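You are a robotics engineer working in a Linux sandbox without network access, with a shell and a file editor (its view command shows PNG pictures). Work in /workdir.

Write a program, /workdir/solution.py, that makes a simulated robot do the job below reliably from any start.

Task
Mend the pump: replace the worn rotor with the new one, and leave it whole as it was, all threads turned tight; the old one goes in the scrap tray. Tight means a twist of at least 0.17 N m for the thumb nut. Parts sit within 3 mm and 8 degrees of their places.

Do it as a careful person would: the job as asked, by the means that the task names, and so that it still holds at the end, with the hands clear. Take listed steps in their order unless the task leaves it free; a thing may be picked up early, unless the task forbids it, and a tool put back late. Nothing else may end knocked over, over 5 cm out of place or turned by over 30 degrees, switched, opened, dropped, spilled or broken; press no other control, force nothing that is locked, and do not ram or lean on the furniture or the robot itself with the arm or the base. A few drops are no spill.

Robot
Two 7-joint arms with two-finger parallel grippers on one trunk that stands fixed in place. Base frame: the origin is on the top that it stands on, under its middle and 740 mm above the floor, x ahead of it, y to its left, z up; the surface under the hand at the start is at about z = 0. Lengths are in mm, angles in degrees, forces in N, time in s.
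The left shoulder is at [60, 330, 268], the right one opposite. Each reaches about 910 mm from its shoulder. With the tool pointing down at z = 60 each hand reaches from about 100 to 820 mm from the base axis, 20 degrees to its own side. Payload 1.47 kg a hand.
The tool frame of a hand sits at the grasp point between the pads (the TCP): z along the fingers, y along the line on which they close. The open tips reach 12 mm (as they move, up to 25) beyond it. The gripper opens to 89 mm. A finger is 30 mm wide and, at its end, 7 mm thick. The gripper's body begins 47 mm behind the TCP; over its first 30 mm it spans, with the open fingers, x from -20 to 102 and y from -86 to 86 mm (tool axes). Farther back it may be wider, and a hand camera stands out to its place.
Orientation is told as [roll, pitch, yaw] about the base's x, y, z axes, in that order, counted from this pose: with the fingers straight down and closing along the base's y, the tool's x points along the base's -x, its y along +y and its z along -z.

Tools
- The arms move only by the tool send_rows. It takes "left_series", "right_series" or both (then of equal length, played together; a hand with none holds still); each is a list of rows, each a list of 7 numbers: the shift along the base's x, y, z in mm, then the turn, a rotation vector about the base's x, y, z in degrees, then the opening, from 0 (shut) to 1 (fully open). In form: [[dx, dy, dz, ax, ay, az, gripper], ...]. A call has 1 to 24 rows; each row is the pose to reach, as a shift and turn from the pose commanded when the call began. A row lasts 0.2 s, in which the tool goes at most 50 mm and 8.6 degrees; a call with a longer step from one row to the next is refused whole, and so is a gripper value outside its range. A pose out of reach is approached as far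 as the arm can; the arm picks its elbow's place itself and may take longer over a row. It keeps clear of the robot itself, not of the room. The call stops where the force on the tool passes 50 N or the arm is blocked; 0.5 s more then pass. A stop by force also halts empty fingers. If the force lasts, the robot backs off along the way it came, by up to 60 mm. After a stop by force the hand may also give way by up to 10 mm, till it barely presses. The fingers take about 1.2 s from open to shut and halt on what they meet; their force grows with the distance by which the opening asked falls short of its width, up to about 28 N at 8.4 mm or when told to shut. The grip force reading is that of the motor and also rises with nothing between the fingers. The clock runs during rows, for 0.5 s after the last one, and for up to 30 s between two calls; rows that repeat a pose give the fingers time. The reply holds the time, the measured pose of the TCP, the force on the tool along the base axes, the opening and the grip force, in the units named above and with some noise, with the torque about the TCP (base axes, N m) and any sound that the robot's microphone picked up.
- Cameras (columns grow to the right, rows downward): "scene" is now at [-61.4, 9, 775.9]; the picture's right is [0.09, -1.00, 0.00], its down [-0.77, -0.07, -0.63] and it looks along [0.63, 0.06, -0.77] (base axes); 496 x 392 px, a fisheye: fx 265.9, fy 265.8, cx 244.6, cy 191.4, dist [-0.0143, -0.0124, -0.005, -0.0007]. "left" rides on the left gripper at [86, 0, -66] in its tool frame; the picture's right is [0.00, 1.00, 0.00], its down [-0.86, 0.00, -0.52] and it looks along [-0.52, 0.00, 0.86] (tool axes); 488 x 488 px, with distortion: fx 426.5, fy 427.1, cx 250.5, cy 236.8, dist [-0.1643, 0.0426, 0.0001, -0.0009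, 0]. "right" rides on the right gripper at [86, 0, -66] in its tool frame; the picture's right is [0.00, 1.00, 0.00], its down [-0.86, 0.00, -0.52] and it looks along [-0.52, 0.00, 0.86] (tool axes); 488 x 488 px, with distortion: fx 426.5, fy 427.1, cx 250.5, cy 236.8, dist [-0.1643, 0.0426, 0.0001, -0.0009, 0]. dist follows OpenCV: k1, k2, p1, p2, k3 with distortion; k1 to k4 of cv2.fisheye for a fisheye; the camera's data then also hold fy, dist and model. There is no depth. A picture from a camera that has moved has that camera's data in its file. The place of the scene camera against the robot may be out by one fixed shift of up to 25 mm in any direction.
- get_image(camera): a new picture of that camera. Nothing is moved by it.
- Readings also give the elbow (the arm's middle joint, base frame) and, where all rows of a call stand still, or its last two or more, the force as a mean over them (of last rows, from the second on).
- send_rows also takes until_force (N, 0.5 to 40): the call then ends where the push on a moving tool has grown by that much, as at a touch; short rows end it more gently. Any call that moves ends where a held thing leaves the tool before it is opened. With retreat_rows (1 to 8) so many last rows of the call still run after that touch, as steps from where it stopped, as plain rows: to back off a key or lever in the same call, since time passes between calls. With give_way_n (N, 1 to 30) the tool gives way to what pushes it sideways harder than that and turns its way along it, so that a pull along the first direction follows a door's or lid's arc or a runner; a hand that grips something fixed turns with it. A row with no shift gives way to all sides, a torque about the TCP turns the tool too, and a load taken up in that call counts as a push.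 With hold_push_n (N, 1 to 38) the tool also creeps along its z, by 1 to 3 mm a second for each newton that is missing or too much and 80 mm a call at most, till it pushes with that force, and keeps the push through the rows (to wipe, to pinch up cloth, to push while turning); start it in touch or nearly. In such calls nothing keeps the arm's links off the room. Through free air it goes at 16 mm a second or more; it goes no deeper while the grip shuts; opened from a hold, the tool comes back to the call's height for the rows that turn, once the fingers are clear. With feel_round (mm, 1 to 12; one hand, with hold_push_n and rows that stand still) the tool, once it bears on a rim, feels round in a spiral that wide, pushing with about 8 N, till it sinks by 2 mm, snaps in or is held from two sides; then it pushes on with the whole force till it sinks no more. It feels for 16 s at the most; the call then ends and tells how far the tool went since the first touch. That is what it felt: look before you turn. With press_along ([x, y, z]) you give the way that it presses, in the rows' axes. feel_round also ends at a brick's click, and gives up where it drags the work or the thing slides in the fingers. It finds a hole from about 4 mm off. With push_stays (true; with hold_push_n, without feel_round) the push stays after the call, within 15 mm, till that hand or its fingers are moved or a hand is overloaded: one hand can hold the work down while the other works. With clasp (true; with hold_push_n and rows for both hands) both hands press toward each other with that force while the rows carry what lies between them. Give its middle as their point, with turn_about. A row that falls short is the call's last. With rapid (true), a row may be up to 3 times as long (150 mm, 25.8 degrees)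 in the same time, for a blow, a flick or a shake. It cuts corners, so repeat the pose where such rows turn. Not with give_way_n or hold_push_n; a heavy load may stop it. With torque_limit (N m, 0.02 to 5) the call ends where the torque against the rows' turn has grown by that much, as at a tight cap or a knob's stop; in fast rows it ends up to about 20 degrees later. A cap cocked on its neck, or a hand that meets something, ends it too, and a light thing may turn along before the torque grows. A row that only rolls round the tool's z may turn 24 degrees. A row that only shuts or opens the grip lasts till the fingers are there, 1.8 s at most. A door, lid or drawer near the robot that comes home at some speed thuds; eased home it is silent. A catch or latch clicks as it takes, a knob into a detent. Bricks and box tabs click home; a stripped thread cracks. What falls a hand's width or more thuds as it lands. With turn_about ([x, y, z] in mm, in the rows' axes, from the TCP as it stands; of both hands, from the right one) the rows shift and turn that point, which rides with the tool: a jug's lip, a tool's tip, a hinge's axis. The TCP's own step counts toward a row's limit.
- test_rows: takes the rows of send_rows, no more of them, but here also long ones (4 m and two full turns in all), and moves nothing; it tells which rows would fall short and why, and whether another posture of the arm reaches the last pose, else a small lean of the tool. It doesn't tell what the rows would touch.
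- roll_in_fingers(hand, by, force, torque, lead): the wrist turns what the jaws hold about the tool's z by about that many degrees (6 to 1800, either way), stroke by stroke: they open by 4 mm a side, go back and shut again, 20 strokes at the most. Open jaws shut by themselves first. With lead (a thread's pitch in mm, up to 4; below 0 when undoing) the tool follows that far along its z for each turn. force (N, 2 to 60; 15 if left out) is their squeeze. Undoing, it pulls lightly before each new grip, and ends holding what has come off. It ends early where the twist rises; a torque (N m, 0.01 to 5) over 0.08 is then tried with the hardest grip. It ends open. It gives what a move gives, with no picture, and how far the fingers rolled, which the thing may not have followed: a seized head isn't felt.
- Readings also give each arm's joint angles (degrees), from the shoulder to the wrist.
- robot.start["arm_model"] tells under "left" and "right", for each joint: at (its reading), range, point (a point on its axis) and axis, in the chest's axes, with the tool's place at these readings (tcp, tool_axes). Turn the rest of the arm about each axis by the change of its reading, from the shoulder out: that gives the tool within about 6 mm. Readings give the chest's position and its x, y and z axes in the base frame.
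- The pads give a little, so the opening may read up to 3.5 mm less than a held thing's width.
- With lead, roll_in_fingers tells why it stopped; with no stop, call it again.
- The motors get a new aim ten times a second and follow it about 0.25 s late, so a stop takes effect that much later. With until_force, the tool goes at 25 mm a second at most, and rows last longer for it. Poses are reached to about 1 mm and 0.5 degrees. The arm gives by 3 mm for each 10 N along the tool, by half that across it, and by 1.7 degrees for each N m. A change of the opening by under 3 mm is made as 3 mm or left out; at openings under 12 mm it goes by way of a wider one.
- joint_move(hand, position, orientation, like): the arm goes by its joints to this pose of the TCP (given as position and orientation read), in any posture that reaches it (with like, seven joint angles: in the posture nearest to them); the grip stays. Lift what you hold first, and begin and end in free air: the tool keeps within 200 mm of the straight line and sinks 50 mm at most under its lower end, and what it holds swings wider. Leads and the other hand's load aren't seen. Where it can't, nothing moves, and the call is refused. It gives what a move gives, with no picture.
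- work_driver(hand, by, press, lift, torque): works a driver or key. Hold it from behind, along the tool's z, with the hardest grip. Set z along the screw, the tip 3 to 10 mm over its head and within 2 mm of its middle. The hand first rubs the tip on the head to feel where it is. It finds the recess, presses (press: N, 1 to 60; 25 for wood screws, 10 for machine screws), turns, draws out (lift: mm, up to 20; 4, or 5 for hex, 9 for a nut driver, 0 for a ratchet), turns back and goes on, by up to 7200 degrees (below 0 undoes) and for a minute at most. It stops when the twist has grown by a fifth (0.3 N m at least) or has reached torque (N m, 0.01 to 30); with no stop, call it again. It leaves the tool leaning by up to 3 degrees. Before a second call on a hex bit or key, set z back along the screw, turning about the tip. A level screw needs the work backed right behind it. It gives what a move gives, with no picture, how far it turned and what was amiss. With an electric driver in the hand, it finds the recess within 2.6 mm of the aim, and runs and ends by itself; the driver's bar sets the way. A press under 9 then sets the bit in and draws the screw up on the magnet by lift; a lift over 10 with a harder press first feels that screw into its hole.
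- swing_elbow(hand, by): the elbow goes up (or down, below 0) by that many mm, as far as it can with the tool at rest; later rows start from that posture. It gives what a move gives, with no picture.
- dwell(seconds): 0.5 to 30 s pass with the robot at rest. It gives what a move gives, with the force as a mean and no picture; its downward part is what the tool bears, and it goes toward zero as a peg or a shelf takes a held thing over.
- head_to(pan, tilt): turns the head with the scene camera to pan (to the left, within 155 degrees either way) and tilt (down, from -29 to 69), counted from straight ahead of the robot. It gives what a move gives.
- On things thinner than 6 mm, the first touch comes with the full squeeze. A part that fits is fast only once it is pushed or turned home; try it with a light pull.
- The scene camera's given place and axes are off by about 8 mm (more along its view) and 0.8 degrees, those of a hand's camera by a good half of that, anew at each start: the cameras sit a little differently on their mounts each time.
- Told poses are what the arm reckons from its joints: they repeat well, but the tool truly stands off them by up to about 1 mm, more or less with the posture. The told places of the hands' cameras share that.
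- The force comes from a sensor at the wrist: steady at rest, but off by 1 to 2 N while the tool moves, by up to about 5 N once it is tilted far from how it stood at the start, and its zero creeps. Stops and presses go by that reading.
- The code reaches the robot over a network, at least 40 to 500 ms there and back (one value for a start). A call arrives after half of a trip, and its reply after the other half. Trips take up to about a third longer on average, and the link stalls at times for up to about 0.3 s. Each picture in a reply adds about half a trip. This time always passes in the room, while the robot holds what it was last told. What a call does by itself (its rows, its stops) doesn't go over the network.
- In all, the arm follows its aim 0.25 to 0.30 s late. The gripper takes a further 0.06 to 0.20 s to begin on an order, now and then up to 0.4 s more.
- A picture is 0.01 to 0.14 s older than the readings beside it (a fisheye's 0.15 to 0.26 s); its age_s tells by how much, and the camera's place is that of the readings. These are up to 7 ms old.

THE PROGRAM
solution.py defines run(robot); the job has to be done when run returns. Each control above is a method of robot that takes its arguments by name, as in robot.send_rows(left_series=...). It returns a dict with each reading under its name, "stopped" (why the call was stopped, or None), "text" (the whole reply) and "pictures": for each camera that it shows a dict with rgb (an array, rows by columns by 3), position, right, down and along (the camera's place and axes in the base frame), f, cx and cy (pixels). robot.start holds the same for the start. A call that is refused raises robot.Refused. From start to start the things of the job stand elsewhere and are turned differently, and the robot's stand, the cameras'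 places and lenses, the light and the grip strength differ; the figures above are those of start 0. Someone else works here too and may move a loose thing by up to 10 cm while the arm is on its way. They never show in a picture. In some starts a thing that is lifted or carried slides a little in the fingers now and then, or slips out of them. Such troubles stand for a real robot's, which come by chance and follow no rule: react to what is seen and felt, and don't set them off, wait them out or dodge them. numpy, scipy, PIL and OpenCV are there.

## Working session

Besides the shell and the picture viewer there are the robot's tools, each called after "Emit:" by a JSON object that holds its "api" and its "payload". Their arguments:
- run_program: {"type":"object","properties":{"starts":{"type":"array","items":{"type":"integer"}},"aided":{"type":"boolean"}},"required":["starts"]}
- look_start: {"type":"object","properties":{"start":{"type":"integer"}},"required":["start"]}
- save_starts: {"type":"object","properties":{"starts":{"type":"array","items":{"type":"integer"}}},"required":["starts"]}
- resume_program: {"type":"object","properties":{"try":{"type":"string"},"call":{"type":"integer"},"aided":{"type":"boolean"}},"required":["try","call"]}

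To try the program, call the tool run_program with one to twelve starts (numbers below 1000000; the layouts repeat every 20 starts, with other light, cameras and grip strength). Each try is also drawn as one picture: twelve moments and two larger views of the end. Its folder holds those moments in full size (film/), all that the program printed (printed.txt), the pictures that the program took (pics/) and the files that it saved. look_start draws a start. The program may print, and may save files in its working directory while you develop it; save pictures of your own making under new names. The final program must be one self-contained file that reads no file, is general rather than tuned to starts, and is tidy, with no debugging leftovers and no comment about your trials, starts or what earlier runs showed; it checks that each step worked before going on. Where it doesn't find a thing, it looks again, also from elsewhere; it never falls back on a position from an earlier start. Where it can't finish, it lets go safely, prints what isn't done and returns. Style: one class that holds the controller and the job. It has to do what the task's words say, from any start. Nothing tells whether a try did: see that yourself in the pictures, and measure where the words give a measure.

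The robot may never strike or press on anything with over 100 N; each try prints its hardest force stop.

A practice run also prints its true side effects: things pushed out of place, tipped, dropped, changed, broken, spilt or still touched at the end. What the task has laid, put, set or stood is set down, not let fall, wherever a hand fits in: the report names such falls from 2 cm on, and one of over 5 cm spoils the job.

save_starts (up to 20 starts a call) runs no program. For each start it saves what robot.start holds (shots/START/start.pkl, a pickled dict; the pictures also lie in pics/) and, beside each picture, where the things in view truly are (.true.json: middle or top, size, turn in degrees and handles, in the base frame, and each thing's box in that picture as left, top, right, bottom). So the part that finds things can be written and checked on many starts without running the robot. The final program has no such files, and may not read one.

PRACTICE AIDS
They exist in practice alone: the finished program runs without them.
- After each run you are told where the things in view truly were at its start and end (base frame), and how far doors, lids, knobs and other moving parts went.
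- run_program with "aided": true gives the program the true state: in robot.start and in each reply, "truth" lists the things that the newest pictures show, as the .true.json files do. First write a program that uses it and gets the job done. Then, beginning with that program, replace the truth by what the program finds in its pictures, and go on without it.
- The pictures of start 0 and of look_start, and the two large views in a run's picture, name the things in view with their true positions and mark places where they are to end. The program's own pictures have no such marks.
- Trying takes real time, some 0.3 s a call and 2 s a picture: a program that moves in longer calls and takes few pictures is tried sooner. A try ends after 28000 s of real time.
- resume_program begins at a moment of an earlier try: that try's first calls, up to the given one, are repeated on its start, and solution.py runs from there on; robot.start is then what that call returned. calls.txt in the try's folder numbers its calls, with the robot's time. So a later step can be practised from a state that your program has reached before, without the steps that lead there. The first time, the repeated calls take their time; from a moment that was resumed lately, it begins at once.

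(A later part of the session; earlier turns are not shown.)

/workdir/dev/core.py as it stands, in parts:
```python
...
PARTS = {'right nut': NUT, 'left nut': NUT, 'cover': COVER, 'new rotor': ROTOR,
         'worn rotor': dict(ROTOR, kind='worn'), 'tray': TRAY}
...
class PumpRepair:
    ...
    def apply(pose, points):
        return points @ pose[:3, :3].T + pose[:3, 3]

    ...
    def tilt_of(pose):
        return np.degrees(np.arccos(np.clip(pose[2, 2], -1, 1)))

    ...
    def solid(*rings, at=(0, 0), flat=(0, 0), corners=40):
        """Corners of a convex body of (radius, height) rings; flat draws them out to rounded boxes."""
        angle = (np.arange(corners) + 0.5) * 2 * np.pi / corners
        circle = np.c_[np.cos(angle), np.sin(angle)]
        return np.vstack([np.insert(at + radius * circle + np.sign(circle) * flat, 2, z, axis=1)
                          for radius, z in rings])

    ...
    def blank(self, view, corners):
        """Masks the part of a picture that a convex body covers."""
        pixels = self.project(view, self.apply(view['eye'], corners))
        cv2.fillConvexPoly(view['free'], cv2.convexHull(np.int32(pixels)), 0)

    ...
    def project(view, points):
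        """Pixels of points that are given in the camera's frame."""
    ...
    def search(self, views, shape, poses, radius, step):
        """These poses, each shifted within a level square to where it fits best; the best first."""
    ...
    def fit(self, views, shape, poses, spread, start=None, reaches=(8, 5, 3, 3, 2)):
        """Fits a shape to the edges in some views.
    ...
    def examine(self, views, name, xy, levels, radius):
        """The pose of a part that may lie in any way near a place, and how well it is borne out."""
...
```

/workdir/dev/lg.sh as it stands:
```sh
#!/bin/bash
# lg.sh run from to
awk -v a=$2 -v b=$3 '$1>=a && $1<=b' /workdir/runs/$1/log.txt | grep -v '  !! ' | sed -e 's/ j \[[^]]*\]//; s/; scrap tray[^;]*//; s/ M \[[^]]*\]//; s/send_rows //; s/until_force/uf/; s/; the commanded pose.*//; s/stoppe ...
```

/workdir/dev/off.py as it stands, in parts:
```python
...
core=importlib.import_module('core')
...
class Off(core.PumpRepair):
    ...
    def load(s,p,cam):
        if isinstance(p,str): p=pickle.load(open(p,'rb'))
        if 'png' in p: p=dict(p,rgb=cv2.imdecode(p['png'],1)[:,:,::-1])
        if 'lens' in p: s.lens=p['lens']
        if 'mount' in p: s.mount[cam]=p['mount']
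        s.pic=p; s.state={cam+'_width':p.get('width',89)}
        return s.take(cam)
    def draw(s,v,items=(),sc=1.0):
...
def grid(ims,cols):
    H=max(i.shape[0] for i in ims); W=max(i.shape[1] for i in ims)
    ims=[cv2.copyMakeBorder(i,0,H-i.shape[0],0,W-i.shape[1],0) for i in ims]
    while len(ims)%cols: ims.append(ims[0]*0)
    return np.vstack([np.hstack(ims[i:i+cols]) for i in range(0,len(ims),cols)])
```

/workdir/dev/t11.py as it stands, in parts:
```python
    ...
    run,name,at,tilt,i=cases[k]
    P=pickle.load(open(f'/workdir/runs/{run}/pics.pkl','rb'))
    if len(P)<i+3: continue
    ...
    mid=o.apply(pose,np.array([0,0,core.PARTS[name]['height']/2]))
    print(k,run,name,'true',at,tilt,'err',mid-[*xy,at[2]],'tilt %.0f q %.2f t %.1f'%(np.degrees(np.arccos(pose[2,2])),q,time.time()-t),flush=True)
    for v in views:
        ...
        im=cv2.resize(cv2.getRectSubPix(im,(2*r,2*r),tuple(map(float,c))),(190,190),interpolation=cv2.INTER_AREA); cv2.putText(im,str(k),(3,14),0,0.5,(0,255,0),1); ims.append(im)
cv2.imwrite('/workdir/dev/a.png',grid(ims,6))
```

Emit:
{"api": "run_program", "payload": {"starts": [43,44,45,46,47,48], "aided": true}}

```text
start 43: the program ran to its end; ended at 211 s after 77 calls; force stops 0; side effects: none; picture: runs/017_start43/film.png
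truly, at the start (base frame, mm): new rotor middle [431.0, -259.0, 18.0], turned -118.0 degrees; pump cover middle [360.0, 0.0, 87.0], turned -90.0 degrees; thumb nut middle [360.0, 52.0, 89.0], turned -90.0 degrees; thumb nut middle [360.0, -52.0, 89.0], turned -90.0 degrees; worn rotor middle [360.0, 0.0, 74.0], turned -90.0 degrees; scrap tray top [340.0, 250.0, 4.0], turned -90.0 degrees; scrap tray middle [340.0, 250.0, 14.0], turned -90.0 degrees; leaflet middle [635.0, 112.0, 133.0], turned -95.0 degrees
truly, at the end (base frame, mm): new rotor middle [431.0, -259.0, 18.0], turned -118.0 degrees; pump cover middle [360.0, 0.0, 87.0], turned -90.0 degrees; thumb nut middle [360.0, 52.0, 88.0], turned -90.0 degrees; thumb nut middle [337.0, -352.0, 10.0], turned -162.0 degrees; worn rotor middle [360.0, 0.0, 74.0], turned -90.0 degrees; scrap tray top [340.0, 250.0, 4.0], turned -90.0 degrees; scrap tray middle [340.0, 250.0, 14.0], turned -90.0 degrees
  54  155.2 DROP right nut [-1 -105 131]
Could not take the right nut off: the right nut is not in the fingers.
  67  173.9 FOUND right nut at [0 52 88] tilt 0 in 10 calls WRONG e 11.9 tilt 5
Could not take the right nut off: the right hand does not get there.
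  71  186.1 FOUND right nut at [0 52 88] tilt 0 in 4 calls WRONG e 11.0 tilt 11
Could not take the right nut off: the right hand does not get there.
  75  197.9 FOUND right nut at [0 52 88] tilt 0 in 4 calls WRONG e 10.6 tilt 8
Could not take the right nut off: the right hand does not get there.
Not done: take the right nut off, take the left nut off, take the cover off, put the worn rotor in the tray, put the new rotor in, put the cover on, screw the right nut on, screw the left nut on
  77  211.0 END wall 242

start 44: the program ran to its end; ended at 453 s after 165 calls; force stops 0; side effects: none; picture: runs/017_start44/film.png
truly, at the start (base frame, mm): new rotor middle [250.0, -258.0, 18.0], turned 114.0 degrees; pump cover middle [360.0, -50.0, 87.0], turned -90.0 degrees; thumb nut middle [360.0, 2.0, 89.0], turned -90.0 degrees; thumb nut middle [360.0, -102.0, 89.0], turned -90.0 degrees; worn rotor middle [360.0, -50.0, 74.0], turned -90.0 degrees; scrap tray top [340.0, 200.0, 4.0], turned -90.0 degrees; scrap tray middle [340.0, 200.0, 14.0], turned -90.0 degrees; leaflet middle [689.0, -138.0, 133.0], turned -100.0 degrees
truly, at the end (base frame, mm): new rotor middle [250.0, -258.0, 18.0], turned 114.0 degrees; pump cover middle [216.0, -60.0, 13.0], turned -63.0 degrees; thumb nut middle [274.0, 4.0, 10.0], turned -52.0 degrees; thumb nut middle [358.0, -211.0, 10.0], turned 124.0 degrees; worn rotor middle [360.0, -50.0, 74.0], turned -90.0 degrees; scrap tray top [340.0, 200.0, 4.0], turned -90.0 degrees; scrap tray middle [340.0, 200.0, 14.0], turned -90.0 degrees
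  56  151.5 DROP right nut [-2 -162 33]
  82  238.6 DROP left nut [0 52 128]
Could not take the left nut off: the left nut is not in the fingers.
  89  247.8 FOUND left nut at [0 51 93] tilt 0 in 4 calls 
 114  338.4 DROP left nut [-84 54 128]
Could not take the left nut off: the left nut is not in the fingers.
 119  343.3 FOUND left nut at [-83 52 10] tilt 0 in 2 calls 
 124  353.0 DROP cover [-100 -3 133]
Could not take the cover off: the cover is not in the fingers.
 133  362.8 FOUND cover at [-144 -11 13] tilt 180 in 6 calls WRONG e 18.8 tilt 1
Could not take the cover off: the fingers did not get hold of the cover.
 144  390.9 FOUND cover at [-144 -11 13] tilt 180 in 4 calls WRONG e 18.9 tilt 1
Could not take the cover off: the fingers did not get hold of the cover.
 155  419.9 FOUND cover at [-144 -11 13] tilt 180 in 4 calls WRONG e 18.8 tilt 1
Could not take the cover off: the fingers did not get hold of the cover.
Not done: take the cover off, put the worn rotor in the tray, put the new rotor in, put the cover on, screw the right nut on, screw the left nut on
 165  452.6 END wall 577

start 45: the program ran to its end; ended at 1129 s after 442 calls; force stops 0; side effects: none; picture: runs/017_start45/film.png
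truly, at the start (base frame, mm): new rotor middle [136.0, -43.0, 18.0], turned 12.0 degrees; pump cover middle [310.0, -50.0, 87.0], turned -90.0 degrees; thumb nut middle [310.0, 2.0, 89.0], turned -90.0 degrees; thumb nut middle [310.0, -102.0, 89.0], turned -90.0 degrees; worn rotor middle [310.0, -50.0, 74.0], turned -90.0 degrees; scrap tray top [290.0, 200.0, 4.0], turned -90.0 degrees; leaflet middle [531.0, 35.0, 133.0], turned -85.0 degrees; scrap tray middle [290.0, 200.0, 14.0], turned -90.0 degrees
truly, at the end (base frame, mm): new rotor middle [136.0, -43.0, 18.0], turned 12.0 degrees; pump cover middle [368.0, -318.0, 13.0], turned 90.0 degrees; thumb nut middle [178.0, 33.0, 10.0], turned -116.0 degrees; thumb nut middle [334.0, -210.0, 10.0], turned 130.0 degrees; worn rotor middle [309.0, 65.0, 17.0], turned 178.0 degrees; scrap tray top [290.0, 200.0, 4.0], turned -90.0 degrees; scrap tray middle [290.0, 200.0, 14.0], turned -90.0 degrees
  82  238.7 DROP left nut [-89 82 132]
Could not take the left nut off: the left nut is not in the fingers.
  89  244.8 FOUND left nut at [-83 64 10] tilt 180 in 4 calls 
 107  289.5 FOUND left nut at [-112 73 12] tilt 90 in 4 calls 
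 129  333.5 DROP cover [60 -269 66]
Could not take the cover off: the cover is not in the fingers.
 134  338.8 FOUND cover at [58 -268 13] tilt 0 in 2 calls 
 147  373.1 DROP worn rotor [-11 126 116]
Could not put the worn rotor in the tray: the worn rotor is not in the fingers.
 255  640.3 NOTFOUND worn rotor [([309.0, 65.0, 17.0], 126)]
Could not put the worn rotor in the tray: the worn rotor is not to be found.
 356  904.3 NOTFOUND worn rotor [([309.0, 65.0, 17.0], 126)]
Could not put the worn rotor in the tray: the worn rotor is not to be found.
 440 1122.0 NOTFOUND worn rotor [([309.0, 65.0, 17.0], 126)]
Could not put the worn rotor in the tray: the worn rotor is not to be found.
Not done: put the worn rotor in the tray, put the new rotor in, put the cover on, screw the right nut on, screw the left nut on
 442 1129.2 END wall 1317

start 46: the program ran to its end; ended at 1411 s after 468 calls; force stops 0; side effects: none; picture: runs/017_start46/film.png
truly, at the start (base frame, mm): new rotor middle [450.0, -273.0, 18.0], turned 152.0 degrees; pump cover middle [310.0, -50.0, 87.0], turned -90.0 degrees; thumb nut middle [310.0, 2.0, 89.0], turned -90.0 degrees; thumb nut middle [310.0, -102.0, 89.0], turned -90.0 degrees; worn rotor middle [310.0, -50.0, 74.0], turned -90.0 degrees; scrap tray top [290.0, 200.0, 4.0], turned -90.0 degrees; leaflet middle [605.0, 77.0, 133.0], turned -78.0 degrees; scrap tray middle [290.0, 200.0, 14.0], turned -90.0 degrees
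truly, at the end (base frame, mm): new rotor middle [450.0, -273.0, 18.0], turned 152.0 degrees; pump cover middle [312.0, -110.0, 89.0], turned -100.0 degrees; thumb nut middle [198.0, 30.0, 10.0], turned 15.0 degrees; thumb nut middle [203.0, -61.0, 10.0], turned 145.0 degrees; worn rotor middle [310.0, -50.0, 74.0], turned -90.0 degrees; scrap tray top [290.0, 200.0, 4.0], turned -90.0 degrees; scrap tray middle [290.0, 200.0, 14.0], turned -90.0 degrees
  54  152.4 DROP right nut [-119 -6 71]
Could not take the right nut off: the right nut is not in the fingers.
  60  158.1 FOUND right nut at [-107 -12 10] tilt 0 in 3 calls 
  84  238.2 DROP left nut [-59 59 131]
Could not take the left nut off: the left nut is not in the fingers.
  99  255.4 FOUND left nut at [-18 55 92] tilt 90 in 12 calls WRONG e 2.4 tilt 44
 106  272.6 DROP left nut [-56 62 136]
Could not take the left nut off: the left nut is not in the fingers.
 113  282.3 FOUND left nut at [-21 56 92] tilt 90 in 4 calls 
 132  328.2 DROP cover [11 -91 133]
Could not take the cover off: the cover is not in the fingers.
 247  668.2 NOTFOUND cover [([312.0, -110.0, 89.0], 17)]
Could not take the cover off: the cover is not to be found.
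 359 1054.7 NOTFOUND cover [([312.0, -110.0, 89.0], 17)]
Could not take the cover off: the cover is not to be found.
 466 1397.3 NOTFOUND cover [([312.0, -110.0, 89.0], 17)]
Could not take the cover off: the cover is not to be found.
Not done: take the cover off, put the worn rotor in the tray, put the new rotor in, put the cover on, screw the right nut on, screw the left nut on
 468 1411.1 END wall 2109

start 47: the program ran to its end; ended at 1017 s after 397 calls; force stops 0; side effects: none; picture: runs/017_start47/film.png
truly, at the start (base frame, mm): new rotor middle [279.0, -41.0, 18.0], turned -51.0 degrees; pump cover middle [360.0, 100.0, 87.0], turned -90.0 degrees; thumb nut middle [360.0, 152.0, 89.0], turned -90.0 degrees; thumb nut middle [360.0, 48.0, 89.0], turned -90.0 degrees; worn rotor middle [360.0, 100.0, 74.0], turned -90.0 degrees; scrap tray top [340.0, 350.0, 4.0], turned -90.0 degrees; scrap tray middle [340.0, 350.0, 14.0], turned -90.0 degrees; leaflet middle [658.0, 210.0, 133.0], turned -99.0 degrees
truly, at the end (base frame, mm): new rotor middle [360.0, 100.0, 74.0], turned -90.0 degrees; pump cover middle [359.0, 100.0, 87.0], turned -90.0 degrees; thumb nut middle [360.0, 152.0, 88.0], turned 49.0 degrees; thumb nut middle [360.0, 48.0, 88.0], turned 111.0 degrees; worn rotor middle [340.0, 350.0, 22.0], turned 60.0 degrees; scrap tray top [340.0, 350.0, 4.0], turned -90.0 degrees; scrap tray middle [340.0, 350.0, 14.0], turned -90.0 degrees
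  81  250.0 DROP left nut [-0 53 131]
Could not take the left nut off: the left nut is not in the fingers.
  88  259.8 FOUND left nut at [-0 53 93] tilt 0 in 4 calls 
 142  421.4 DROP worn rotor [-12 156 143]
Could not put the worn rotor in the tray: the worn rotor is not in the fingers.
 153  447.2 FOUND worn rotor at [-21 142 18] tilt 0 in 8 calls 
Could not put the new rotor in: the fingers did not get hold of the new rotor.
 198  545.9 DROP cover [-2 -165 132]
Could not put the cover on: the cover is not in the fingers.
 205  558.1 FOUND cover at [-3 -166 29] tilt 15 in 4 calls 
 237  636.4 DROP right nut [-3 -129 131]
Could not screw the right nut on: the right nut is not in the fingers.
 245  653.5 FOUND right nut at [-4 -147 10] tilt 180 in 5 calls 
 261  685.9 FOUND right nut at [28 -148 13] tilt 90 in 4 calls WRONG e 1.7 tilt 22
 270  706.4 DROP right nut [22 -153 38]
Could not screw the right nut on: the right nut is not in the fingers.
 277  714.9 FOUND right nut at [3 -156 10] tilt 180 in 4 calls 
 293  745.2 FOUND right nut at [29 -166 13] tilt 90 in 4 calls 
 355  898.0 DROP left nut [-0 53 128]
Could not screw the left nut on: the left nut is not in the fingers.
 362  908.1 FOUND left nut at [-0 53 93] tilt 0 in 4 calls 
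The pump is mended.
 397 1016.5 END wall 1192

start 48: the program ran to its end; ended at 472 s after 209 calls; force stops 0; side effects: none; picture: runs/017_start48/film.png
truly, at the start (base frame, mm): new rotor middle [371.0, -171.0, 18.0], turned 62.0 degrees; pump cover middle [310.0, 0.0, 87.0], turned -90.0 degrees; thumb nut middle [310.0, 52.0, 89.0], turned -90.0 degrees; thumb nut middle [310.0, -52.0, 89.0], turned -90.0 degrees; worn rotor middle [310.0, 0.0, 74.0], turned -90.0 degrees; scrap tray top [290.0, 250.0, 4.0], turned -90.0 degrees; scrap tray middle [290.0, 250.0, 14.0], turned -90.0 degrees; leaflet middle [575.0, -89.0, 133.0], turned -102.0 degrees
truly, at the end (base frame, mm): new rotor middle [310.0, 0.0, 74.0], turned 90.0 degrees; pump cover middle [311.0, 0.0, 87.0], turned -90.0 degrees; thumb nut middle [226.0, 56.0, 10.0], turned 141.0 degrees; thumb nut middle [50.0, -55.0, 10.0], turned 34.0 degrees; worn rotor middle [289.0, 250.0, 22.0], turned -75.0 degrees; scrap tray top [290.0, 250.0, 4.0], turned -90.0 degrees; scrap tray middle [290.0, 250.0, 14.0], turned -90.0 degrees
  82  232.2 DROP left nut [-90 55 131]
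Could not take the left nut off: the left nut is not in the fingers.
  87  237.0 FOUND left nut at [-85 57 10] tilt 0 in 2 calls 
  93  249.4 DROP cover [-61 -196 44]
Could not take the cover off: the cover did not come to stand where it should.
Could not take the cover off: the cover did not come to stand where it should.
 103  266.8 FOUND cover at [59 -388 13] tilt 0 in 2 calls 
 129  327.8 DROP new rotor [47 -131 144]
Could not put the new rotor in: the new rotor is not in the fingers.
 136  336.0 FOUND new rotor at [38 -141 18] tilt 0 in 4 calls 
 170  401.3 DROP right nut [-27 -51 127]
Could not screw the right nut on: the right nut is not in the fingers.
Could not screw the right nut on: row 1 steps farther than a row can; nothing moved.
Could not screw the right nut on: row 2 steps farther than a row can; nothing moved.
Could not screw the right nut on: row 1 steps farther than a row can; nothing moved.
CRASH ine 1202, in call
    r = super().call(control, **kw)
  File "solution.py", line 417, in call
    reply = getattr(self.robot, control)(**arguments)
           ~~~~~~~~~~~~^^
Refused: row 1 steps farther than a row can; nothing moved

 209  471.1 END wall 591
```

```bash
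cd /workdir; bash dev/lg.sh 017_start48 88 103 170 | grep -v PIC; echo; bash dev/lg.sh 017_start48 170 209 230 | grep -v "PIC\|test_rows" | tail -42;  bash dev/lg.sh 017_start48 170 209 230 | grep "test_rows" | tail -8
```

```text
  88  238.5 r  p [311.3 -1.3 150.0] o [0.3 0.3 0.1] F [-0.6 0.2 -0.2] w 44.5 g 0.0 
  89  240.9 r {'uf': 6} p [311.0 -1.4 106.7] o [0.2 0.2 0.1] F [-0.5 0.2 -0.2] w 44.5 g 0.0 
  90  242.3 r  p [311.0 -1.4 106.7] o [0.2 0.2 0.1] F [-0.3 0.4 -0.3] w 28.0 g 27.5 
  91  244.2 r {'uf': 15} p [310.4 -0.6 132.7] o [0.2 0.1 0.1] F [-0.5 0.3 -0.9] w 28.0 g 27.8 
  91  244.2 >> set_down [ 250 -198] -0.08 0
  92  246.8 r  p [249.9 -198.0 75.3] o [0.2 0.1 0.1] F [-0.4 0.6 -1.1] w 28.0 g 27.6 
  93  249.4 r {'uf': 6} p [250.4 -198.1 43.6] o [0.1 0.0 0.1] F [-0.4 0.3 0.0] w 33.9 g 0.0 
  93  249.4 DROP cover [-61 -196 44]
  94  250.6 r  p [250.4 -198.1 43.6] o [0.1 0.0 0.1] F [-0.5 0.4 0.0] w 28.0 g 27.6 
  94  250.6 >> free_hand
  94  250.6 >> set_down [ 358 -294] -44.90 0
  95  254.0 r  p [357.3 -294.4 75.6] o [0.0 0.0 -44.9] F [-0.2 0.5 -1.1] w 28.0 g 27.5 
  96  256.4 r {'uf': 6} p [357.8 -294.2 43.6] o [0.0 0.0 -44.8] F [-0.4 0.5 0.0] w 28.0 g 27.7 row 7  TOUCH
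  96  256.4 >> free_hand
  96  256.4 >> set_down [ 370 -390] -224.90 0
  97  260.4 r  p [369.6 -389.8 75.9] o [0.2 -0.2 135.3] F [-0.3 0.8 -1.1] w 28.0 g 28.2 
  98  262.4 r {'uf': 6} p [370.0 -389.9 43.6] o [0.0 0.1 134.9] F [-0.5 0.4 -0.9] w 28.0 g 27.9 
  99  263.4 r {'uf': 3} p [370.0 -390.0 43.5] o [0.0 0.1 134.9] F [-0.1 0.2 -0.1] w 28.0 g 27.8 row 2  TOUCH
 100  264.6 r  p [370.0 -390.0 43.5] o [0.0 0.1 134.9] F [-0.5 0.4 -0.3] w 44.0 g 0.0 
 101  266.0 r  p [369.3 -389.7 150.4] o [-0.1 0.3 134.9] F [-0.4 0.3 -0.3] w 44.0 g 0.1 
 101  266.0 >> take_off cover
 101  266.0 >> stand_up cover
 101  266.0 >> locate cover
 101  266.0 >> inspect cover [ 370.1  -390.08]
 102  266.8 r  p [369.3 -389.7 150.1] o [0.0 0.1 134.9] F [-0.3 0.3 -0.4] w 44.0 g 0.0 
 103  266.8    match cover [371.2 -391.5 0.0 -45.3 0.0 0.0] q 0.91
 103  266.8 FOUND cover at [59 -388 13] tilt 0 in 2 calls 
 103  266.8 >> scrap worn rotor
 103  266.8 >> locate tray
 103  266.8 >> inspect tray [295.56 247.85]
 103  266.8 >> park right

 182  424.1 head_to r {'pan': 0, 'tilt': 62} p [497.7 -204.9 233.1] o [0.1 0.1 -44.7] F [-0.5 0.2 -0.1] w 44.8 g 0.0 
 182  424.1 >> survey
 182  424.1 >> park right
 183  428.2 r  p [259.9 -500.2 319.4] o [0.2 0.1 -44.7] F [-0.2 0.0 -0.1] w 88.8 g 0.1 
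 184  429.8 joint_move r  p [260.1 -500.6 320.2] o [0.0 0.1 -85.7] F [-0.6 0.5 -0.1] w 88.8 g 0.0 
 185  429.8 >> inspect right nut [226.5  54. ]
 186  437.2 r  p [231.3 -10.7 170.1] o [0.1 0.1 4.0] F [-0.5 0.4 0.0] w 44.0 g 0.1 
 187  438.4 r  p [227.7 53.1 150.2] o [0.1 -0.1 15.4] F [-0.5 0.3 0.0] w 44.0 g 0.1 
 188  438.4    match nut [263.7 34.3 0.0 0.0 0.0 0.0] q 0.17
 189  439.6 r  p [258.1 42.5 150.6] o [0.1 0.1 0.7] F [-0.3 -0.1 -0.3] w 44.0 g 0.0 
 190  439.6    match nut [291.8 15.7 0.0 -0.0 0.0 0.0] q 0.26
 191  441.7 r  p [295.7 14.3 150.5] o [0.0 0.0 0.3] F [-0.5 0.5 -0.2] w 44.0 g 0.1 
 192  441.7    match nut [284.2 16.8 0.0 -0.0 0.0 0.0] q 0.36
 193  447.2 r  p [286.2 20.1 149.1] o [0.3 0.1 -179.6] F [-0.2 0.5 0.0] w 44.0 g 0.1 
 194  447.2    examine right nut [282.5 13.7 17.8 18.8 -29.5 -84.3] tilt 85 q 0.33 (0 s)
 194  447.2 >> inspect right nut [ 82.65 -13.57]
 195  453.4 r  p [135.4 -4.6 163.5] o [-0.1 -0.1 -23.9] F [-0.5 0.2 -0.2] w 44.0 g 0.0 
 196  455.4 r  p [82.5 -13.1 163.7] o [0.0 -0.2 30.4] F [-0.3 0.3 -0.4] w 44.0 g 0.2 
 197  455.4    match nut [110.3 6.5 0.0 0.0 0.0 0.0] q 0.30
 198  456.6 r  p [109.5 6.9 163.1] o [0.0 0.1 30.4] F [-0.9 0.4 -0.3] w 44.0 g 0.0 
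 199  456.6    match nut [91.6 -7.2 0.0 0.0 0.0 0.0] q 0.37
 200  462.1 r  p [93.6 -3.6 168.3] o [0.2 0.1 -125.9] F [-0.4 -0.1 0.4] w 44.0 g 0.0 
 201  464.6 r  p [91.4 -6.2 150.6] o [0.2 0.0 -149.3] F [-0.5 0.3 0.0] w 44.0 g 0.0 
 202  464.6    examine right nut [87.0 -1.2 7.3 8.2 21.3 39.0] tilt 44 q 0.23 (0 s)
 202  464.6 >> inspect right nut [82.86 14.11]
 203  470.3 r  p [85.0 11.3 180.4] o [-0.3 -0.1 -3.2] F [-0.4 0.4 -0.2] w 44.0 g 0.1 right hand out of reach, approached as far as the arm can: row 23 (row 23: the arm would meet the robot's body; short by 1.0 mm and 10.0 degrees)
 204  471.1 r  p [85.0 11.2 180.4] o [-0.3 -0.1 -3.2] F [-0.5 0.4 -0.4] w 44.0 g 0.0 right hand out of reach, approached as far as the arm can: row 1 (row 1: the arm would meet the robot's body; short by 1.0 mm and 8.0 degrees)
 205  471.1    match nut [111.1 19.0 0.0 0.0 0.0 0.0] q 0.31
 206  471.1 >> free_hand
 206  471.1 >> put_on right nut
 206  471.1 >> stand_up right nut
 206  471.1 >> locate right nut
 206  471.1 >> inspect right nut [283.26 -53.6 ]
 207  471.1 >> free_hand
 207  471.1 >> put_on right nut
 207  471.1 >> stand_up right nut
 207  471.1 >> locate right nut
 207  471.1 >> inspect right nut [283.26 -53.6 ]
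 208  471.1 >> free_hand
 208  471.1 >> park right
 209  471.1 Traceback (most recent call last):
 209  471.1 END wall 591
```

```bash
cd /workdir; grep -h "examine\|PIC" runs/017_start45/log.txt | awk '$1>147 && $1<200' | sed 's/left new.*//; s/right new.*//; s/left pump.*//;s/right pump.*//' | cut -c1-110 | head -40; echo; grep -h "examine" runs/017_start46/log.txt runs/017_start47/log.txt | cut -c1-110 | head -50; bash dev/lg.sh 017_start47 165 180 150 | grep -v "^.*>> [pl]"
```

```text
 152  378.6 PIC 21 
 154  381.7 PIC 22 
 154  381.7    examine worn rotor [310.1 40.8 29.9 6.1 -8.4 -122.4] tilt 122 q 0.22 (1 s)
 157  392.7 PIC 23 
 159  396.9 PIC 24 
 161  399.9 PIC 25 
 161  399.9    examine worn rotor [304.0 41.1 32.0 2.5 -3.3 -123.9] tilt 124 q 0.25 (1 s)
 164  409.8 PIC 26 
 166  413.4 PIC 27 
 168  416.6 PIC 28 
 168  416.6    examine worn rotor [304.3 41.1 31.8 2.2 -2.4 -122.6] tilt 123 q 0.22 (1 s)
 171  427.5 PIC 29 
 173  430.4 PIC 30 
 173  430.4    examine worn rotor [325.8 -47.1 119.0 -179.1 10.9 179.3] tilt 169 q 0.30 (22 s)
 177  460.4 PIC 31 scene new rotor [136 -43 0] y12 t0; pump cover [368 -318 0] y90 t0; thumb nut [178 33 0] y-
 179  463.9 PIC 32 
 181  467.5 PIC 33 
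 183  469.3 PIC 34 
 185  475.1 PIC 35 
 185  475.1    examine worn rotor [321.3 241.4 18.6 8.9 63.5 5.1] tilt 64 q 0.17 (1 s)
 187  481.9 PIC 36 
 189  483.2 PIC 37 
 191  489.0 PIC 38 
 191  489.0    examine worn rotor [325.5 238.5 11.8 -2.0 32.8 -15.8] tilt 36 q 0.12 (1 s)
 193  495.8 PIC 39 
 198  504.2 PIC 40 scene new rotor [136 -43 0] y12 t0; pump cover [368 -318 0] y90 t0; thumb nut [178 33 0] y-

  99  255.4    examine left nut [284.9 11.3 84.4 7.6 34.9 28.0] tilt 44 q 0.80 (3 s)
 113  282.3    examine left nut [296.7 4.0 91.7 70.4 -59.6 -91.1] tilt 91 q 1.00 (3 s)
 139  339.3    examine cover [315.8 -115.8 23.3 169.6 -8.5 26.0] tilt 27 q 0.24 (7 s)
 145  357.8    examine cover [312.3 -105.1 75.4 170.7 -0.4 -15.1] tilt 15 q 0.49 (151 s)
 160  421.0    examine cover [317.2 -138.2 46.3 -1.7 -14.8 38.2] tilt 41 q 0.19 (6 s)
 173  462.5    examine cover [613.6 242.5 72.2 101.0 -10.7 36.0] tilt 37 q 0.30 (5 s)
 181  486.4    examine cover [314.4 -134.0 52.6 -2.1 -14.2 36.9] tilt 39 q 0.19 (6 s)
 194  530.2    examine cover [612.6 242.5 72.4 101.1 -10.4 34.6] tilt 36 q 0.29 (5 s)
 214  582.4    examine cover [307.0 18.8 30.7 100.9 44.0 12.3] tilt 45 q 0.22 (7 s)
 234  622.9    examine cover [309.6 -111.9 33.4 4.2 -31.0 -6.7] tilt 32 q 0.22 (6 s)
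 242  650.2    examine cover [299.9 212.9 22.1 0.0 -1.6 -0.0] tilt 2 q 0.22 (6 s)
 247  668.2    examine cover [511.7 208.2 28.8 13.0 -43.0 -1.9] tilt 43 q 0.37 (6 s)
 253  691.6    examine cover [314.6 -111.8 17.7 89.6 -2.0 -16.0] tilt 16 q 0.29 (6 s)
 259  711.0    examine cover [312.5 -105.0 75.3 170.8 -0.6 -14.9] tilt 15 q 0.48 (141 s)
 274  778.1    examine cover [315.8 -137.1 48.6 -1.8 -14.9 38.3] tilt 41 q 0.18 (7 s)
 282  801.9    examine cover [640.5 -92.1 56.2 101.9 -2.3 43.4] tilt 43 q 0.25 (5 s)
 288  827.4    examine cover [600.5 251.5 17.8 100.5 -24.6 5.5] tilt 25 q 0.24 (6 s)
 296  852.6    examine cover [314.4 -134.0 52.8 -2.1 -14.3 36.7] tilt 39 q 0.19 (7 s)
 304  876.8    examine cover [642.1 -91.8 58.2 101.6 -2.6 41.5] tilt 42 q 0.25 (6 s)
 310  902.0    examine cover [614.1 243.1 65.6 101.5 -10.1 37.3] tilt 38 q 0.30 (6 s)
 318  930.8    examine cover [573.1 -59.9 -6.6 12.5 19.9 0.2] tilt 20 q 0.33 (5 s)
 332  969.0    examine cover [314.2 13.0 17.1 86.5 25.6 -5.9] tilt 26 q 0.24 (8 s)
 346 1004.4    examine cover [315.2 -1.4 38.2 91.4 -34.3 -3.1] tilt 34 q 0.21 (8 s)
 354 1033.4    examine cover [300.0 213.1 22.2 0.3 -1.5 -0.5] tilt 2 q 0.21 (8 s)
 359 1054.7    examine cover [512.4 207.3 28.8 13.3 -42.9 -1.7] tilt 43 q 0.37 (6 s)
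 365 1080.2    examine cover [314.5 -111.4 17.9 89.6 -1.8 -16.2] tilt 16 q 0.29 (7 s)
 371 1098.8    examine cover [312.6 -105.0 75.2 170.8 -0.6 -14.9] tilt 15 q 0.48 (146 s)
 386 1167.2    examine cover [313.1 -110.9 14.3 89.9 -0.6 -14.9] tilt 15 q 0.27 (6 s)
 399 1206.1    examine cover [614.3 243.1 67.8 101.5 -10.2 36.9] tilt 38 q 0.29 (5 s)
 407 1230.7    examine cover [315.7 -137.9 48.3 -1.6 -15.8 39.2] tilt 42 q 0.18 (6 s)
 415 1253.6    examine cover [642.3 -91.9 58.3 102.0 -2.2 41.3] tilt 41 q 0.25 (5 s)
 421 1278.5    examine cover [600.9 249.1 14.8 102.0 -8.5 9.2] tilt 12 q 0.24 (5 s)
 429 1306.5    examine cover [574.8 -67.2 -7.0 12.5 19.7 -0.0] tilt 20 q 0.34 (4 s)
 439 1326.1    examine cover [313.7 -110.8 37.2 3.9 -34.6 -6.0] tilt 35 q 0.23 (4 s)
 445 1344.0    examine cover [314.2 13.0 16.1 86.7 25.0 -5.6] tilt 26 q 0.26 (5 s)
 461 1380.4    examine cover [299.7 213.1 21.8 0.3 -1.1 -0.5] tilt 1 q 0.19 (5 s)
 466 1397.3    examine cover [512.4 207.3 28.3 13.5 -42.9 -1.9] tilt 43 q 0.37 (6 s)
  88  259.8    examine left nut [360.6 151.3 83.8 -0.0 -1.2 0.9] tilt 1 q 0.98 (3 s)
 205  558.1    examine cover [356.7 -64.4 16.8 -0.1 -0.8 14.8] tilt 15 q 0.64 (6 s)
 261  685.9    examine right nut [392.1 -47.9 2.7 -0.0 -20.8 8.0] tilt 22 q 0.90 (0 s)
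 293  745.2    examine right nut [379.2 -67.4 12.8 86.0 57.3 90.3] tilt 90 q 0.94 (0 s)
 362  908.1    examine left nut [360.1 151.2 84.0 -0.0 1.5 0.7] tilt 2 q 0.99 (3 s)
 165  474.9 l {'uf': 3} p [340.4 349.3 49.3] o [-0.2 -0.1 59.9] F [0.0 0.6 0.1] w 18.0 g 27.6 row 6  TOUCH
 166  476.6 l  p [340.4 349.2 49.2] o [-0.2 -0.1 59.9] F [0.0 0.4 -0.1] w 44.7 g 0.1 
 167  478.0 l  p [339.6 348.6 149.3] o [-0.2 -0.3 59.9] F [0.4 0.4 -0.3] w 44.7 g 0.0 
 167  478.0 >> stand_up new rotor
 167  478.0 >> inspect new rotor [274.67 -44.53]
 168  479.3 l  p [339.8 348.3 200.2] o [-0.2 -0.2 59.9] F [0.4 0.5 0.0] w 44.7 g 0.0 
 169  482.4 l  p [260.2 500.2 319.6] o [-0.1 -0.1 59.9] F [0.2 0.4 0.0] w 88.7 g 0.1 
 170  484.1 joint_move l  p [259.7 499.5 319.7] o [0.0 -0.2 85.3] F [0.1 0.3 0.1] w 88.7 g 0.1 
 171  490.6 r  p [274.2 -44.5 150.0] o [0.1 -0.1 0.5] F [0.1 -0.6 0.1] w 44.4 g 0.1 
 172  490.6 PIC 23 right new rotor [279 -41 0] y-51 t0; pump cover [357 -161 0] y-90 t0; thumb nut [250 91 0] y104 t0; thumb nut [357 -53 0] y128 t0; 
 172  490.6    match rotor [279.0 -41.8 0.0 38.4 0.0 0.0] q 0.92
 172  490.6 >> close_on new rotor [279.0 -41.8 0.0 38.4 0.0 0.0] [279.03 -41.84  45.   -51.58   0.     0.  ] 0.50 13.90 21.90
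 173  493.6 r  p [279.2 -41.6 150.0] o [-0.1 0.2 -51.7] F [0.2 -0.7 -0.2] w 44.4 g 0.1 
 174  498.6 r {'uf': 6} p [278.8 -42.1 45.2] o [-0.1 0.2 -51.5] F [0.2 -0.9 0.4] w 44.4 g 0.1 
 175  500.4 r  p [278.8 -42.1 45.3] o [-0.1 0.2 -51.5] F [0.1 -0.9 0.3] w 0.0 g 16.1 
 176  502.3 r  p [278.8 -42.1 45.2] o [-0.1 0.2 -51.5] F [0.2 -1.1 0.3] w 44.1 g 0.1 
 176  502.3 >> free_hand
 177  503.8 r  p [278.6 -42.1 150.6] o [0.1 0.0 -51.6] F [-0.1 -0.9 -0.5] w 44.1 g 0.0 
 177  503.8 >> stand_up new rotor
 177  503.8 >> inspect new rotor [279.03 -41.84]
 178  503.8 PIC 24 right new rotor [217 -20 0] y-48 t0; pump cover [357 -161 0] y-90 t0; thumb nut [250 91 0] y104 t0; thumb nut [357 -53 0] y128 t0; 
 178  503.8    match rotor [216.9 -21.3 0.0 41.5 0.0 0.0] q 0.97
 179  507.7 r  p [217.4 -21.4 149.7] o [0.1 -0.1 38.3] F [0.6 -0.2 -0.1] w 44.1 g 0.1 
 180  507.7 PIC 25 right new rotor [217 -20 0] y-48 t0; pump cover [357 -161 0] y-90 t0; thumb nut [250 91 0] y104 t0; thumb nut [357 -53 0] y128 t0; 
 180  507.7    match rotor [216.7 -21.5 0.0 41.7 0.0 0.0] q 0.96
 180  507.7 >> close_on new rotor [216.7 -21.5 0.0 41.7 0.0 0.0] [216.69 -21.48  45.    41.65   0.     0.  ] 0.50 13.90 21.90
```

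```bash
cd /workdir; cat > dev/t12.py <<'EOF'
"""t12.py run:call ... : redo the examine logged at that call and draw it"""
from off import *
import time,re
TRUE={'nut':'thumb nut','cover':'pump cover','rotor':'new rotor','worn':'worn rotor'}
o=Off(); ims=[]
def case(run,call):
    P=pickle.load(open(f'/workdir/runs/{run}/pics.pkl','rb')); i=[k for k,p in enumerate(P) if p['call']==call][0]
    name=[re.search(r'examine (.*?) \[',l)[1] for l in open(f'/workdir/runs/{run}/log.txt') if l.split()[:1]==[str(call)] and 'examine' in l][0]
    views=[o.load(p,p['cam']) for p in P[i-1:i+1]]; p=P[i]; o.pump=p['pump']; o.where=p['where']; part=core.PARTS[name]
    ts=[t for t in p['truth'] if t['name']==TRUE[part['kind']] and 'centre' in t]
    twins=[w for n,w in o.where.items() if n!=name and core.PARTS[n] is part]
    for w in twins:
        for v in views: o.blank(v,o.apply(w,o.solid((14,2),(14,20))))
    t=max(ts,key=lambda t:norm(t['centre'][:2]-twins[0][:2,3]) if twins else 0)
    return views,name,t,p
if __name__=='__main__':
  for a in sys.argv[1:]:
    run,call=a.split(':'); views,name,t,p=case(run,int(call)); c=np.array(t['centre'],float); t0=time.time()
    if p['tcp'][2]>190: pose,q=o.examine(views,name,p['pump']['right'][:2,3],range(62,87,6),72)
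    else: pose,q=o.examine(views,name,c[:2]+[5,-4],(2,),18)
    mid=o.apply(pose,np.array([0,0,core.PARTS[name]['height']/2]))
    print(a,name,'true',c,t['tilt'],'err',mid-c,'tilt %.0f q %.2f t %.1f'%(o.tilt_of(pose),q,time.time()-t0),flush=True)
    for v in views:
        im=o.draw(v,[(core.PARTS[name]['kind'],pose)],1.0); cc=o.project(v,o.apply(v['eye'],c)); r=240 if name=='cover' else 100
        im=cv2.resize(cv2.getRectSubPix(im,(2*r,2*r),tuple(map(float,cc))),(290,290),interpolation=cv2.INTER_AREA); cv2.putText(im,a[9:],(3,14),0,0.5,(0,255,0),1); ims.append(im)
  cv2.imwrite('/workdir/dev/a.png',grid(ims,4))
EOF
cd dev; python3 t12.py 017_start45:154 017_start46:99 017_start47:261 017_start46:145 017_start47:205 017_start45:168
```

```text
017_start45:154 worn rotor true [309.  65.  17.] 126 err [-4.79 -9.    3.93] tilt 124 q 0.22 t 1.2
017_start46:99 left nut true [292.   6.  92.] 90 err [-1.75  1.5  -0.71] tilt 44 q 0.80 t 2.7
017_start47:261 right nut true [388. -49.  13.] 90 err [ 0.75 -0.24 -1.39] tilt 24 q 0.90 t 0.2
017_start46:145 cover true [ 312. -110.   89.] 17 err [-0.15  1.73 -1.55] tilt 15 q 0.49 t 122.0
017_start47:205 cover true [357. -67.  29.] 15 err [-0.48 -0.56 -0.07] tilt 15 q 0.64 t 3.1
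017_start45:168 worn rotor true [309.  65.  17.] 126 err [-5.13 -8.75  5.05] tilt 122 q 0.23 t 1.1
```

View /workdir/dev/a.png

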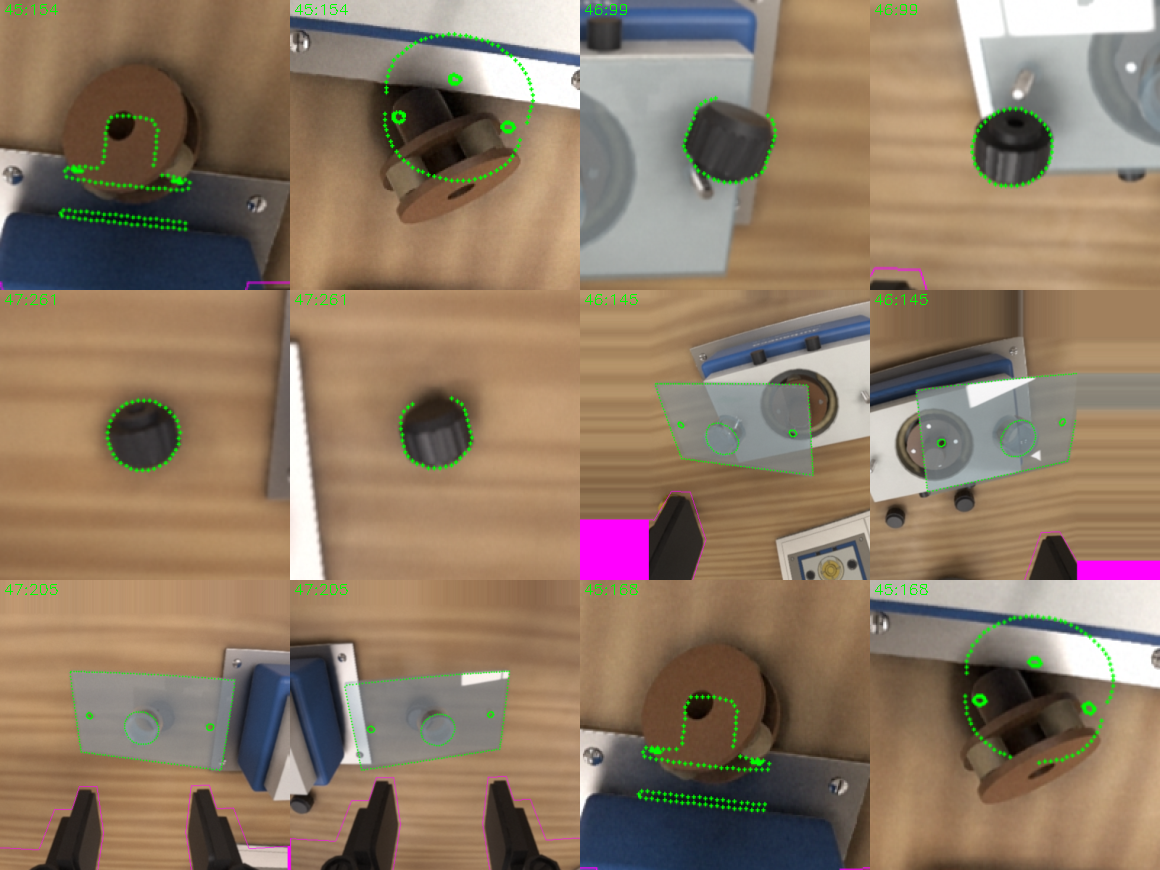

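```bash
cd /workdir/dev; cat > t13.py <<'EOF'
from t12 import *
np.set_printoptions(precision=2)
def knob(views,xy,levels,radius):
    shape={'knob':o.shape('cover')['knob']}; out=[]
    t=time.time()
    for pose in o.search(views,shape,[o.pose(*xy,z) for z in levels],radius,2)[:5]:
        v,q=o.fit(views,shape,lambda v:[w['eye']@pose@o.pose(*v) for w in views],(5,5,5),reaches=(5,3,3,2))
        out.append((round(q,2),(pose@o.pose(*v))[:3,3]))
    return max(out,key=lambda x:x[0]),round(time.time()-t,1)
def two(run,i):
    P=pickle.load(open(f'/workdir/runs/{run}/pics.pkl','rb')); V=[o.load(p,p['cam']) for p in P[i:i+2]]
    t=[t for t in P[i]['truth'] if t['name']=='pump cover' and 'centre' in t]
    return V,P[i]['pump']['right'][:2,3],t[0]['centre'] if t else None
for a in ('017_start46:145','017_start46:259','017_start45:173','017_start47:88','017_start47:362','017_start46:99'):
    run,call=a.split(':'); V,name,t,p=case(run,int(call)); print(a,[x['centre'] for x in p['truth'] if x['name']=='pump cover'],knob(V,p['pump']['right'][:2,3],range(62,96,3),72))
for run,i in (('015_start53',30),('015_start43',13),('015_start48',14),('015_start52',17)):
    V,pump,c=two(run,i); print(run,c,knob(V,pump,range(62,96,3),72))
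for run,i in (('015_start45',23),('015_start45',27)):
    V,pump,c=two(run,i); print(run,c,knob(V,c[:2],range(0,40,3),40))
for a in ('017_start47:205','017_start46:173','017_start46:247'):
    run,call=a.split(':'); V,name,t,p=case(run,int(call)); print(a,t['centre'],knob(V,p['tcp'][:2],range(0,40,3),40))
# colours
for run,i,pts in (('017_start45',21,[]),('015_start45',37,[]),('015_start53',30,[])):
    P=pickle.load(open(f'/workdir/runs/{run}/pics.pkl','rb')); v=o.load(P[i],P[i]['cam']); t=[t for t in P[i]['truth'] if t['name']=='worn rotor'][0]
    c=o.project(v,o.apply(v['eye'],np.array(t['centre'],float))).astype(int)
    print(run); 
    for d in range(-90,91,15): print(d,v['colour'][c[1],np.clip(c[0]+d,0,487)],end=' ')
    print()
EOF
python3 t13.py
```

```text
017_start46:145 [[312.0, -110.0, 89.0]] ((np.float64(0.22), array([294.35, -52.49,  75.59])), 0.5)
017_start46:259 [[312.0, -110.0, 89.0]] ((np.float64(0.23), array([294.46, -52.46,  75.54])), 0.5)
017_start45:173 [[368.0, -318.0, 13.0]] ((np.float64(0.21), array([ 329.48, -101.04,   63.15])), 0.5)
017_start47:88 [[360.0, 100.0, 87.0]] ((np.float64(0.52), array([360.23,  99.15,  74.6 ])), 0.5)
017_start47:362 [[359.0, 100.0, 87.0]] ((np.float64(0.66), array([359.62,  98.62,  74.74])), 0.6)
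017_start46:99 [[310.0, -50.0, 87.0]] ((np.float64(0.57), array([309.82, -49.07,  74.82])), 0.6)
015_start53 [334.0, -305.0, 13.0] ((np.float64(0.2), array([ 359.93, -130.74,   90.12])), 0.7)
015_start43 [360.0, 0.0, 87.0] ((np.float64(0.44), array([360.2 ,   0.62,  74.1 ])), 0.7)
015_start48 [310.0, 0.0, 87.0] ((np.float64(0.64), array([310.67,  -0.86,  74.46])), 0.7)
015_start52 [310.0, 0.0, 87.0] ((np.float64(0.46), array([309.1 ,  -0.45,  74.24])), 0.7)
015_start45 [411.0, -111.0, 20.0] ((np.float64(0.6), array([ 409.95, -110.23,    9.09])), 0.2)
015_start45 [378.0, -273.0, 22.0] ((np.float64(0.58), array([ 379.67, -274.85,    9.58])), 0.2)
017_start47:205 [357.0, -67.0, 29.0] ((np.float64(0.4), array([356.89, -69.8 ,  17.13])), 0.2)
017_start46:173 [312.0, -110.0, 89.0] ((np.float64(0.2), array([600.12, 258.42,  24.22])), 0.2)
017_start46:247 [312.0, -110.0, 89.0] ((np.float64(0.23), array([536.7 , 271.08,  39.43])), 0.2)
017_start45
-90 [0.59 0.58 0.59] -75 [0.67 0.68 0.69] -60 [0.58 0.57 0.57] -45 [0.68 0.59 0.56] -30 [0.67 0.59 0.57] -15 [0.65 0.57 0.53] 0 [0.66 0.58 0.55] 15 [0.66 0.57 0.53] 30 [0.21 0.18 0.12] 45 [0.54 0.53 0.51] 60 [0.68 0.69 0.67] 75 [0.63 0.61 0.58] 90 [0.73 0.71 0.69] 
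015_start45
-90 [0.61 0.44 0.59] -75 [0.59 0.3  0.38] -60 [0.65 0.37 0.48] -45 [0.5  0.28 0.37] -30 [0.94 1.08 1.39] -15 [0.48 0.38 0.33] 0 [0.72 0.65 0.66] 15 [0.62 0.52 0.47] 30 [0.63 0.6  0.64] 45 [0.74 0.43 0.58] 60 [0.92 0.51 0.67] 75 [0.98 0.52 0.68] 90 [0.95 0.5  0.66] 
015_start53
-90 [0.63 0.76 0.96] -75 [1.07 1.22 1.32] -60 [0.52 0.65 0.87] -45 [0.58 0.66 0.83] -30 [0.79 0.74 0.76] -15 [0.79 0.73 0.74] 0 [0.69 0.61 0.58] 15 [0.58 0.51 0.45] 30 [0.57 0.51 0.49] 45 [0.73 0.69 0.72] 60 [0.34 0.29 0.25] 75 [1.07 1.32 1.77] 90 [1.25 1.56 2.1 ] 
```

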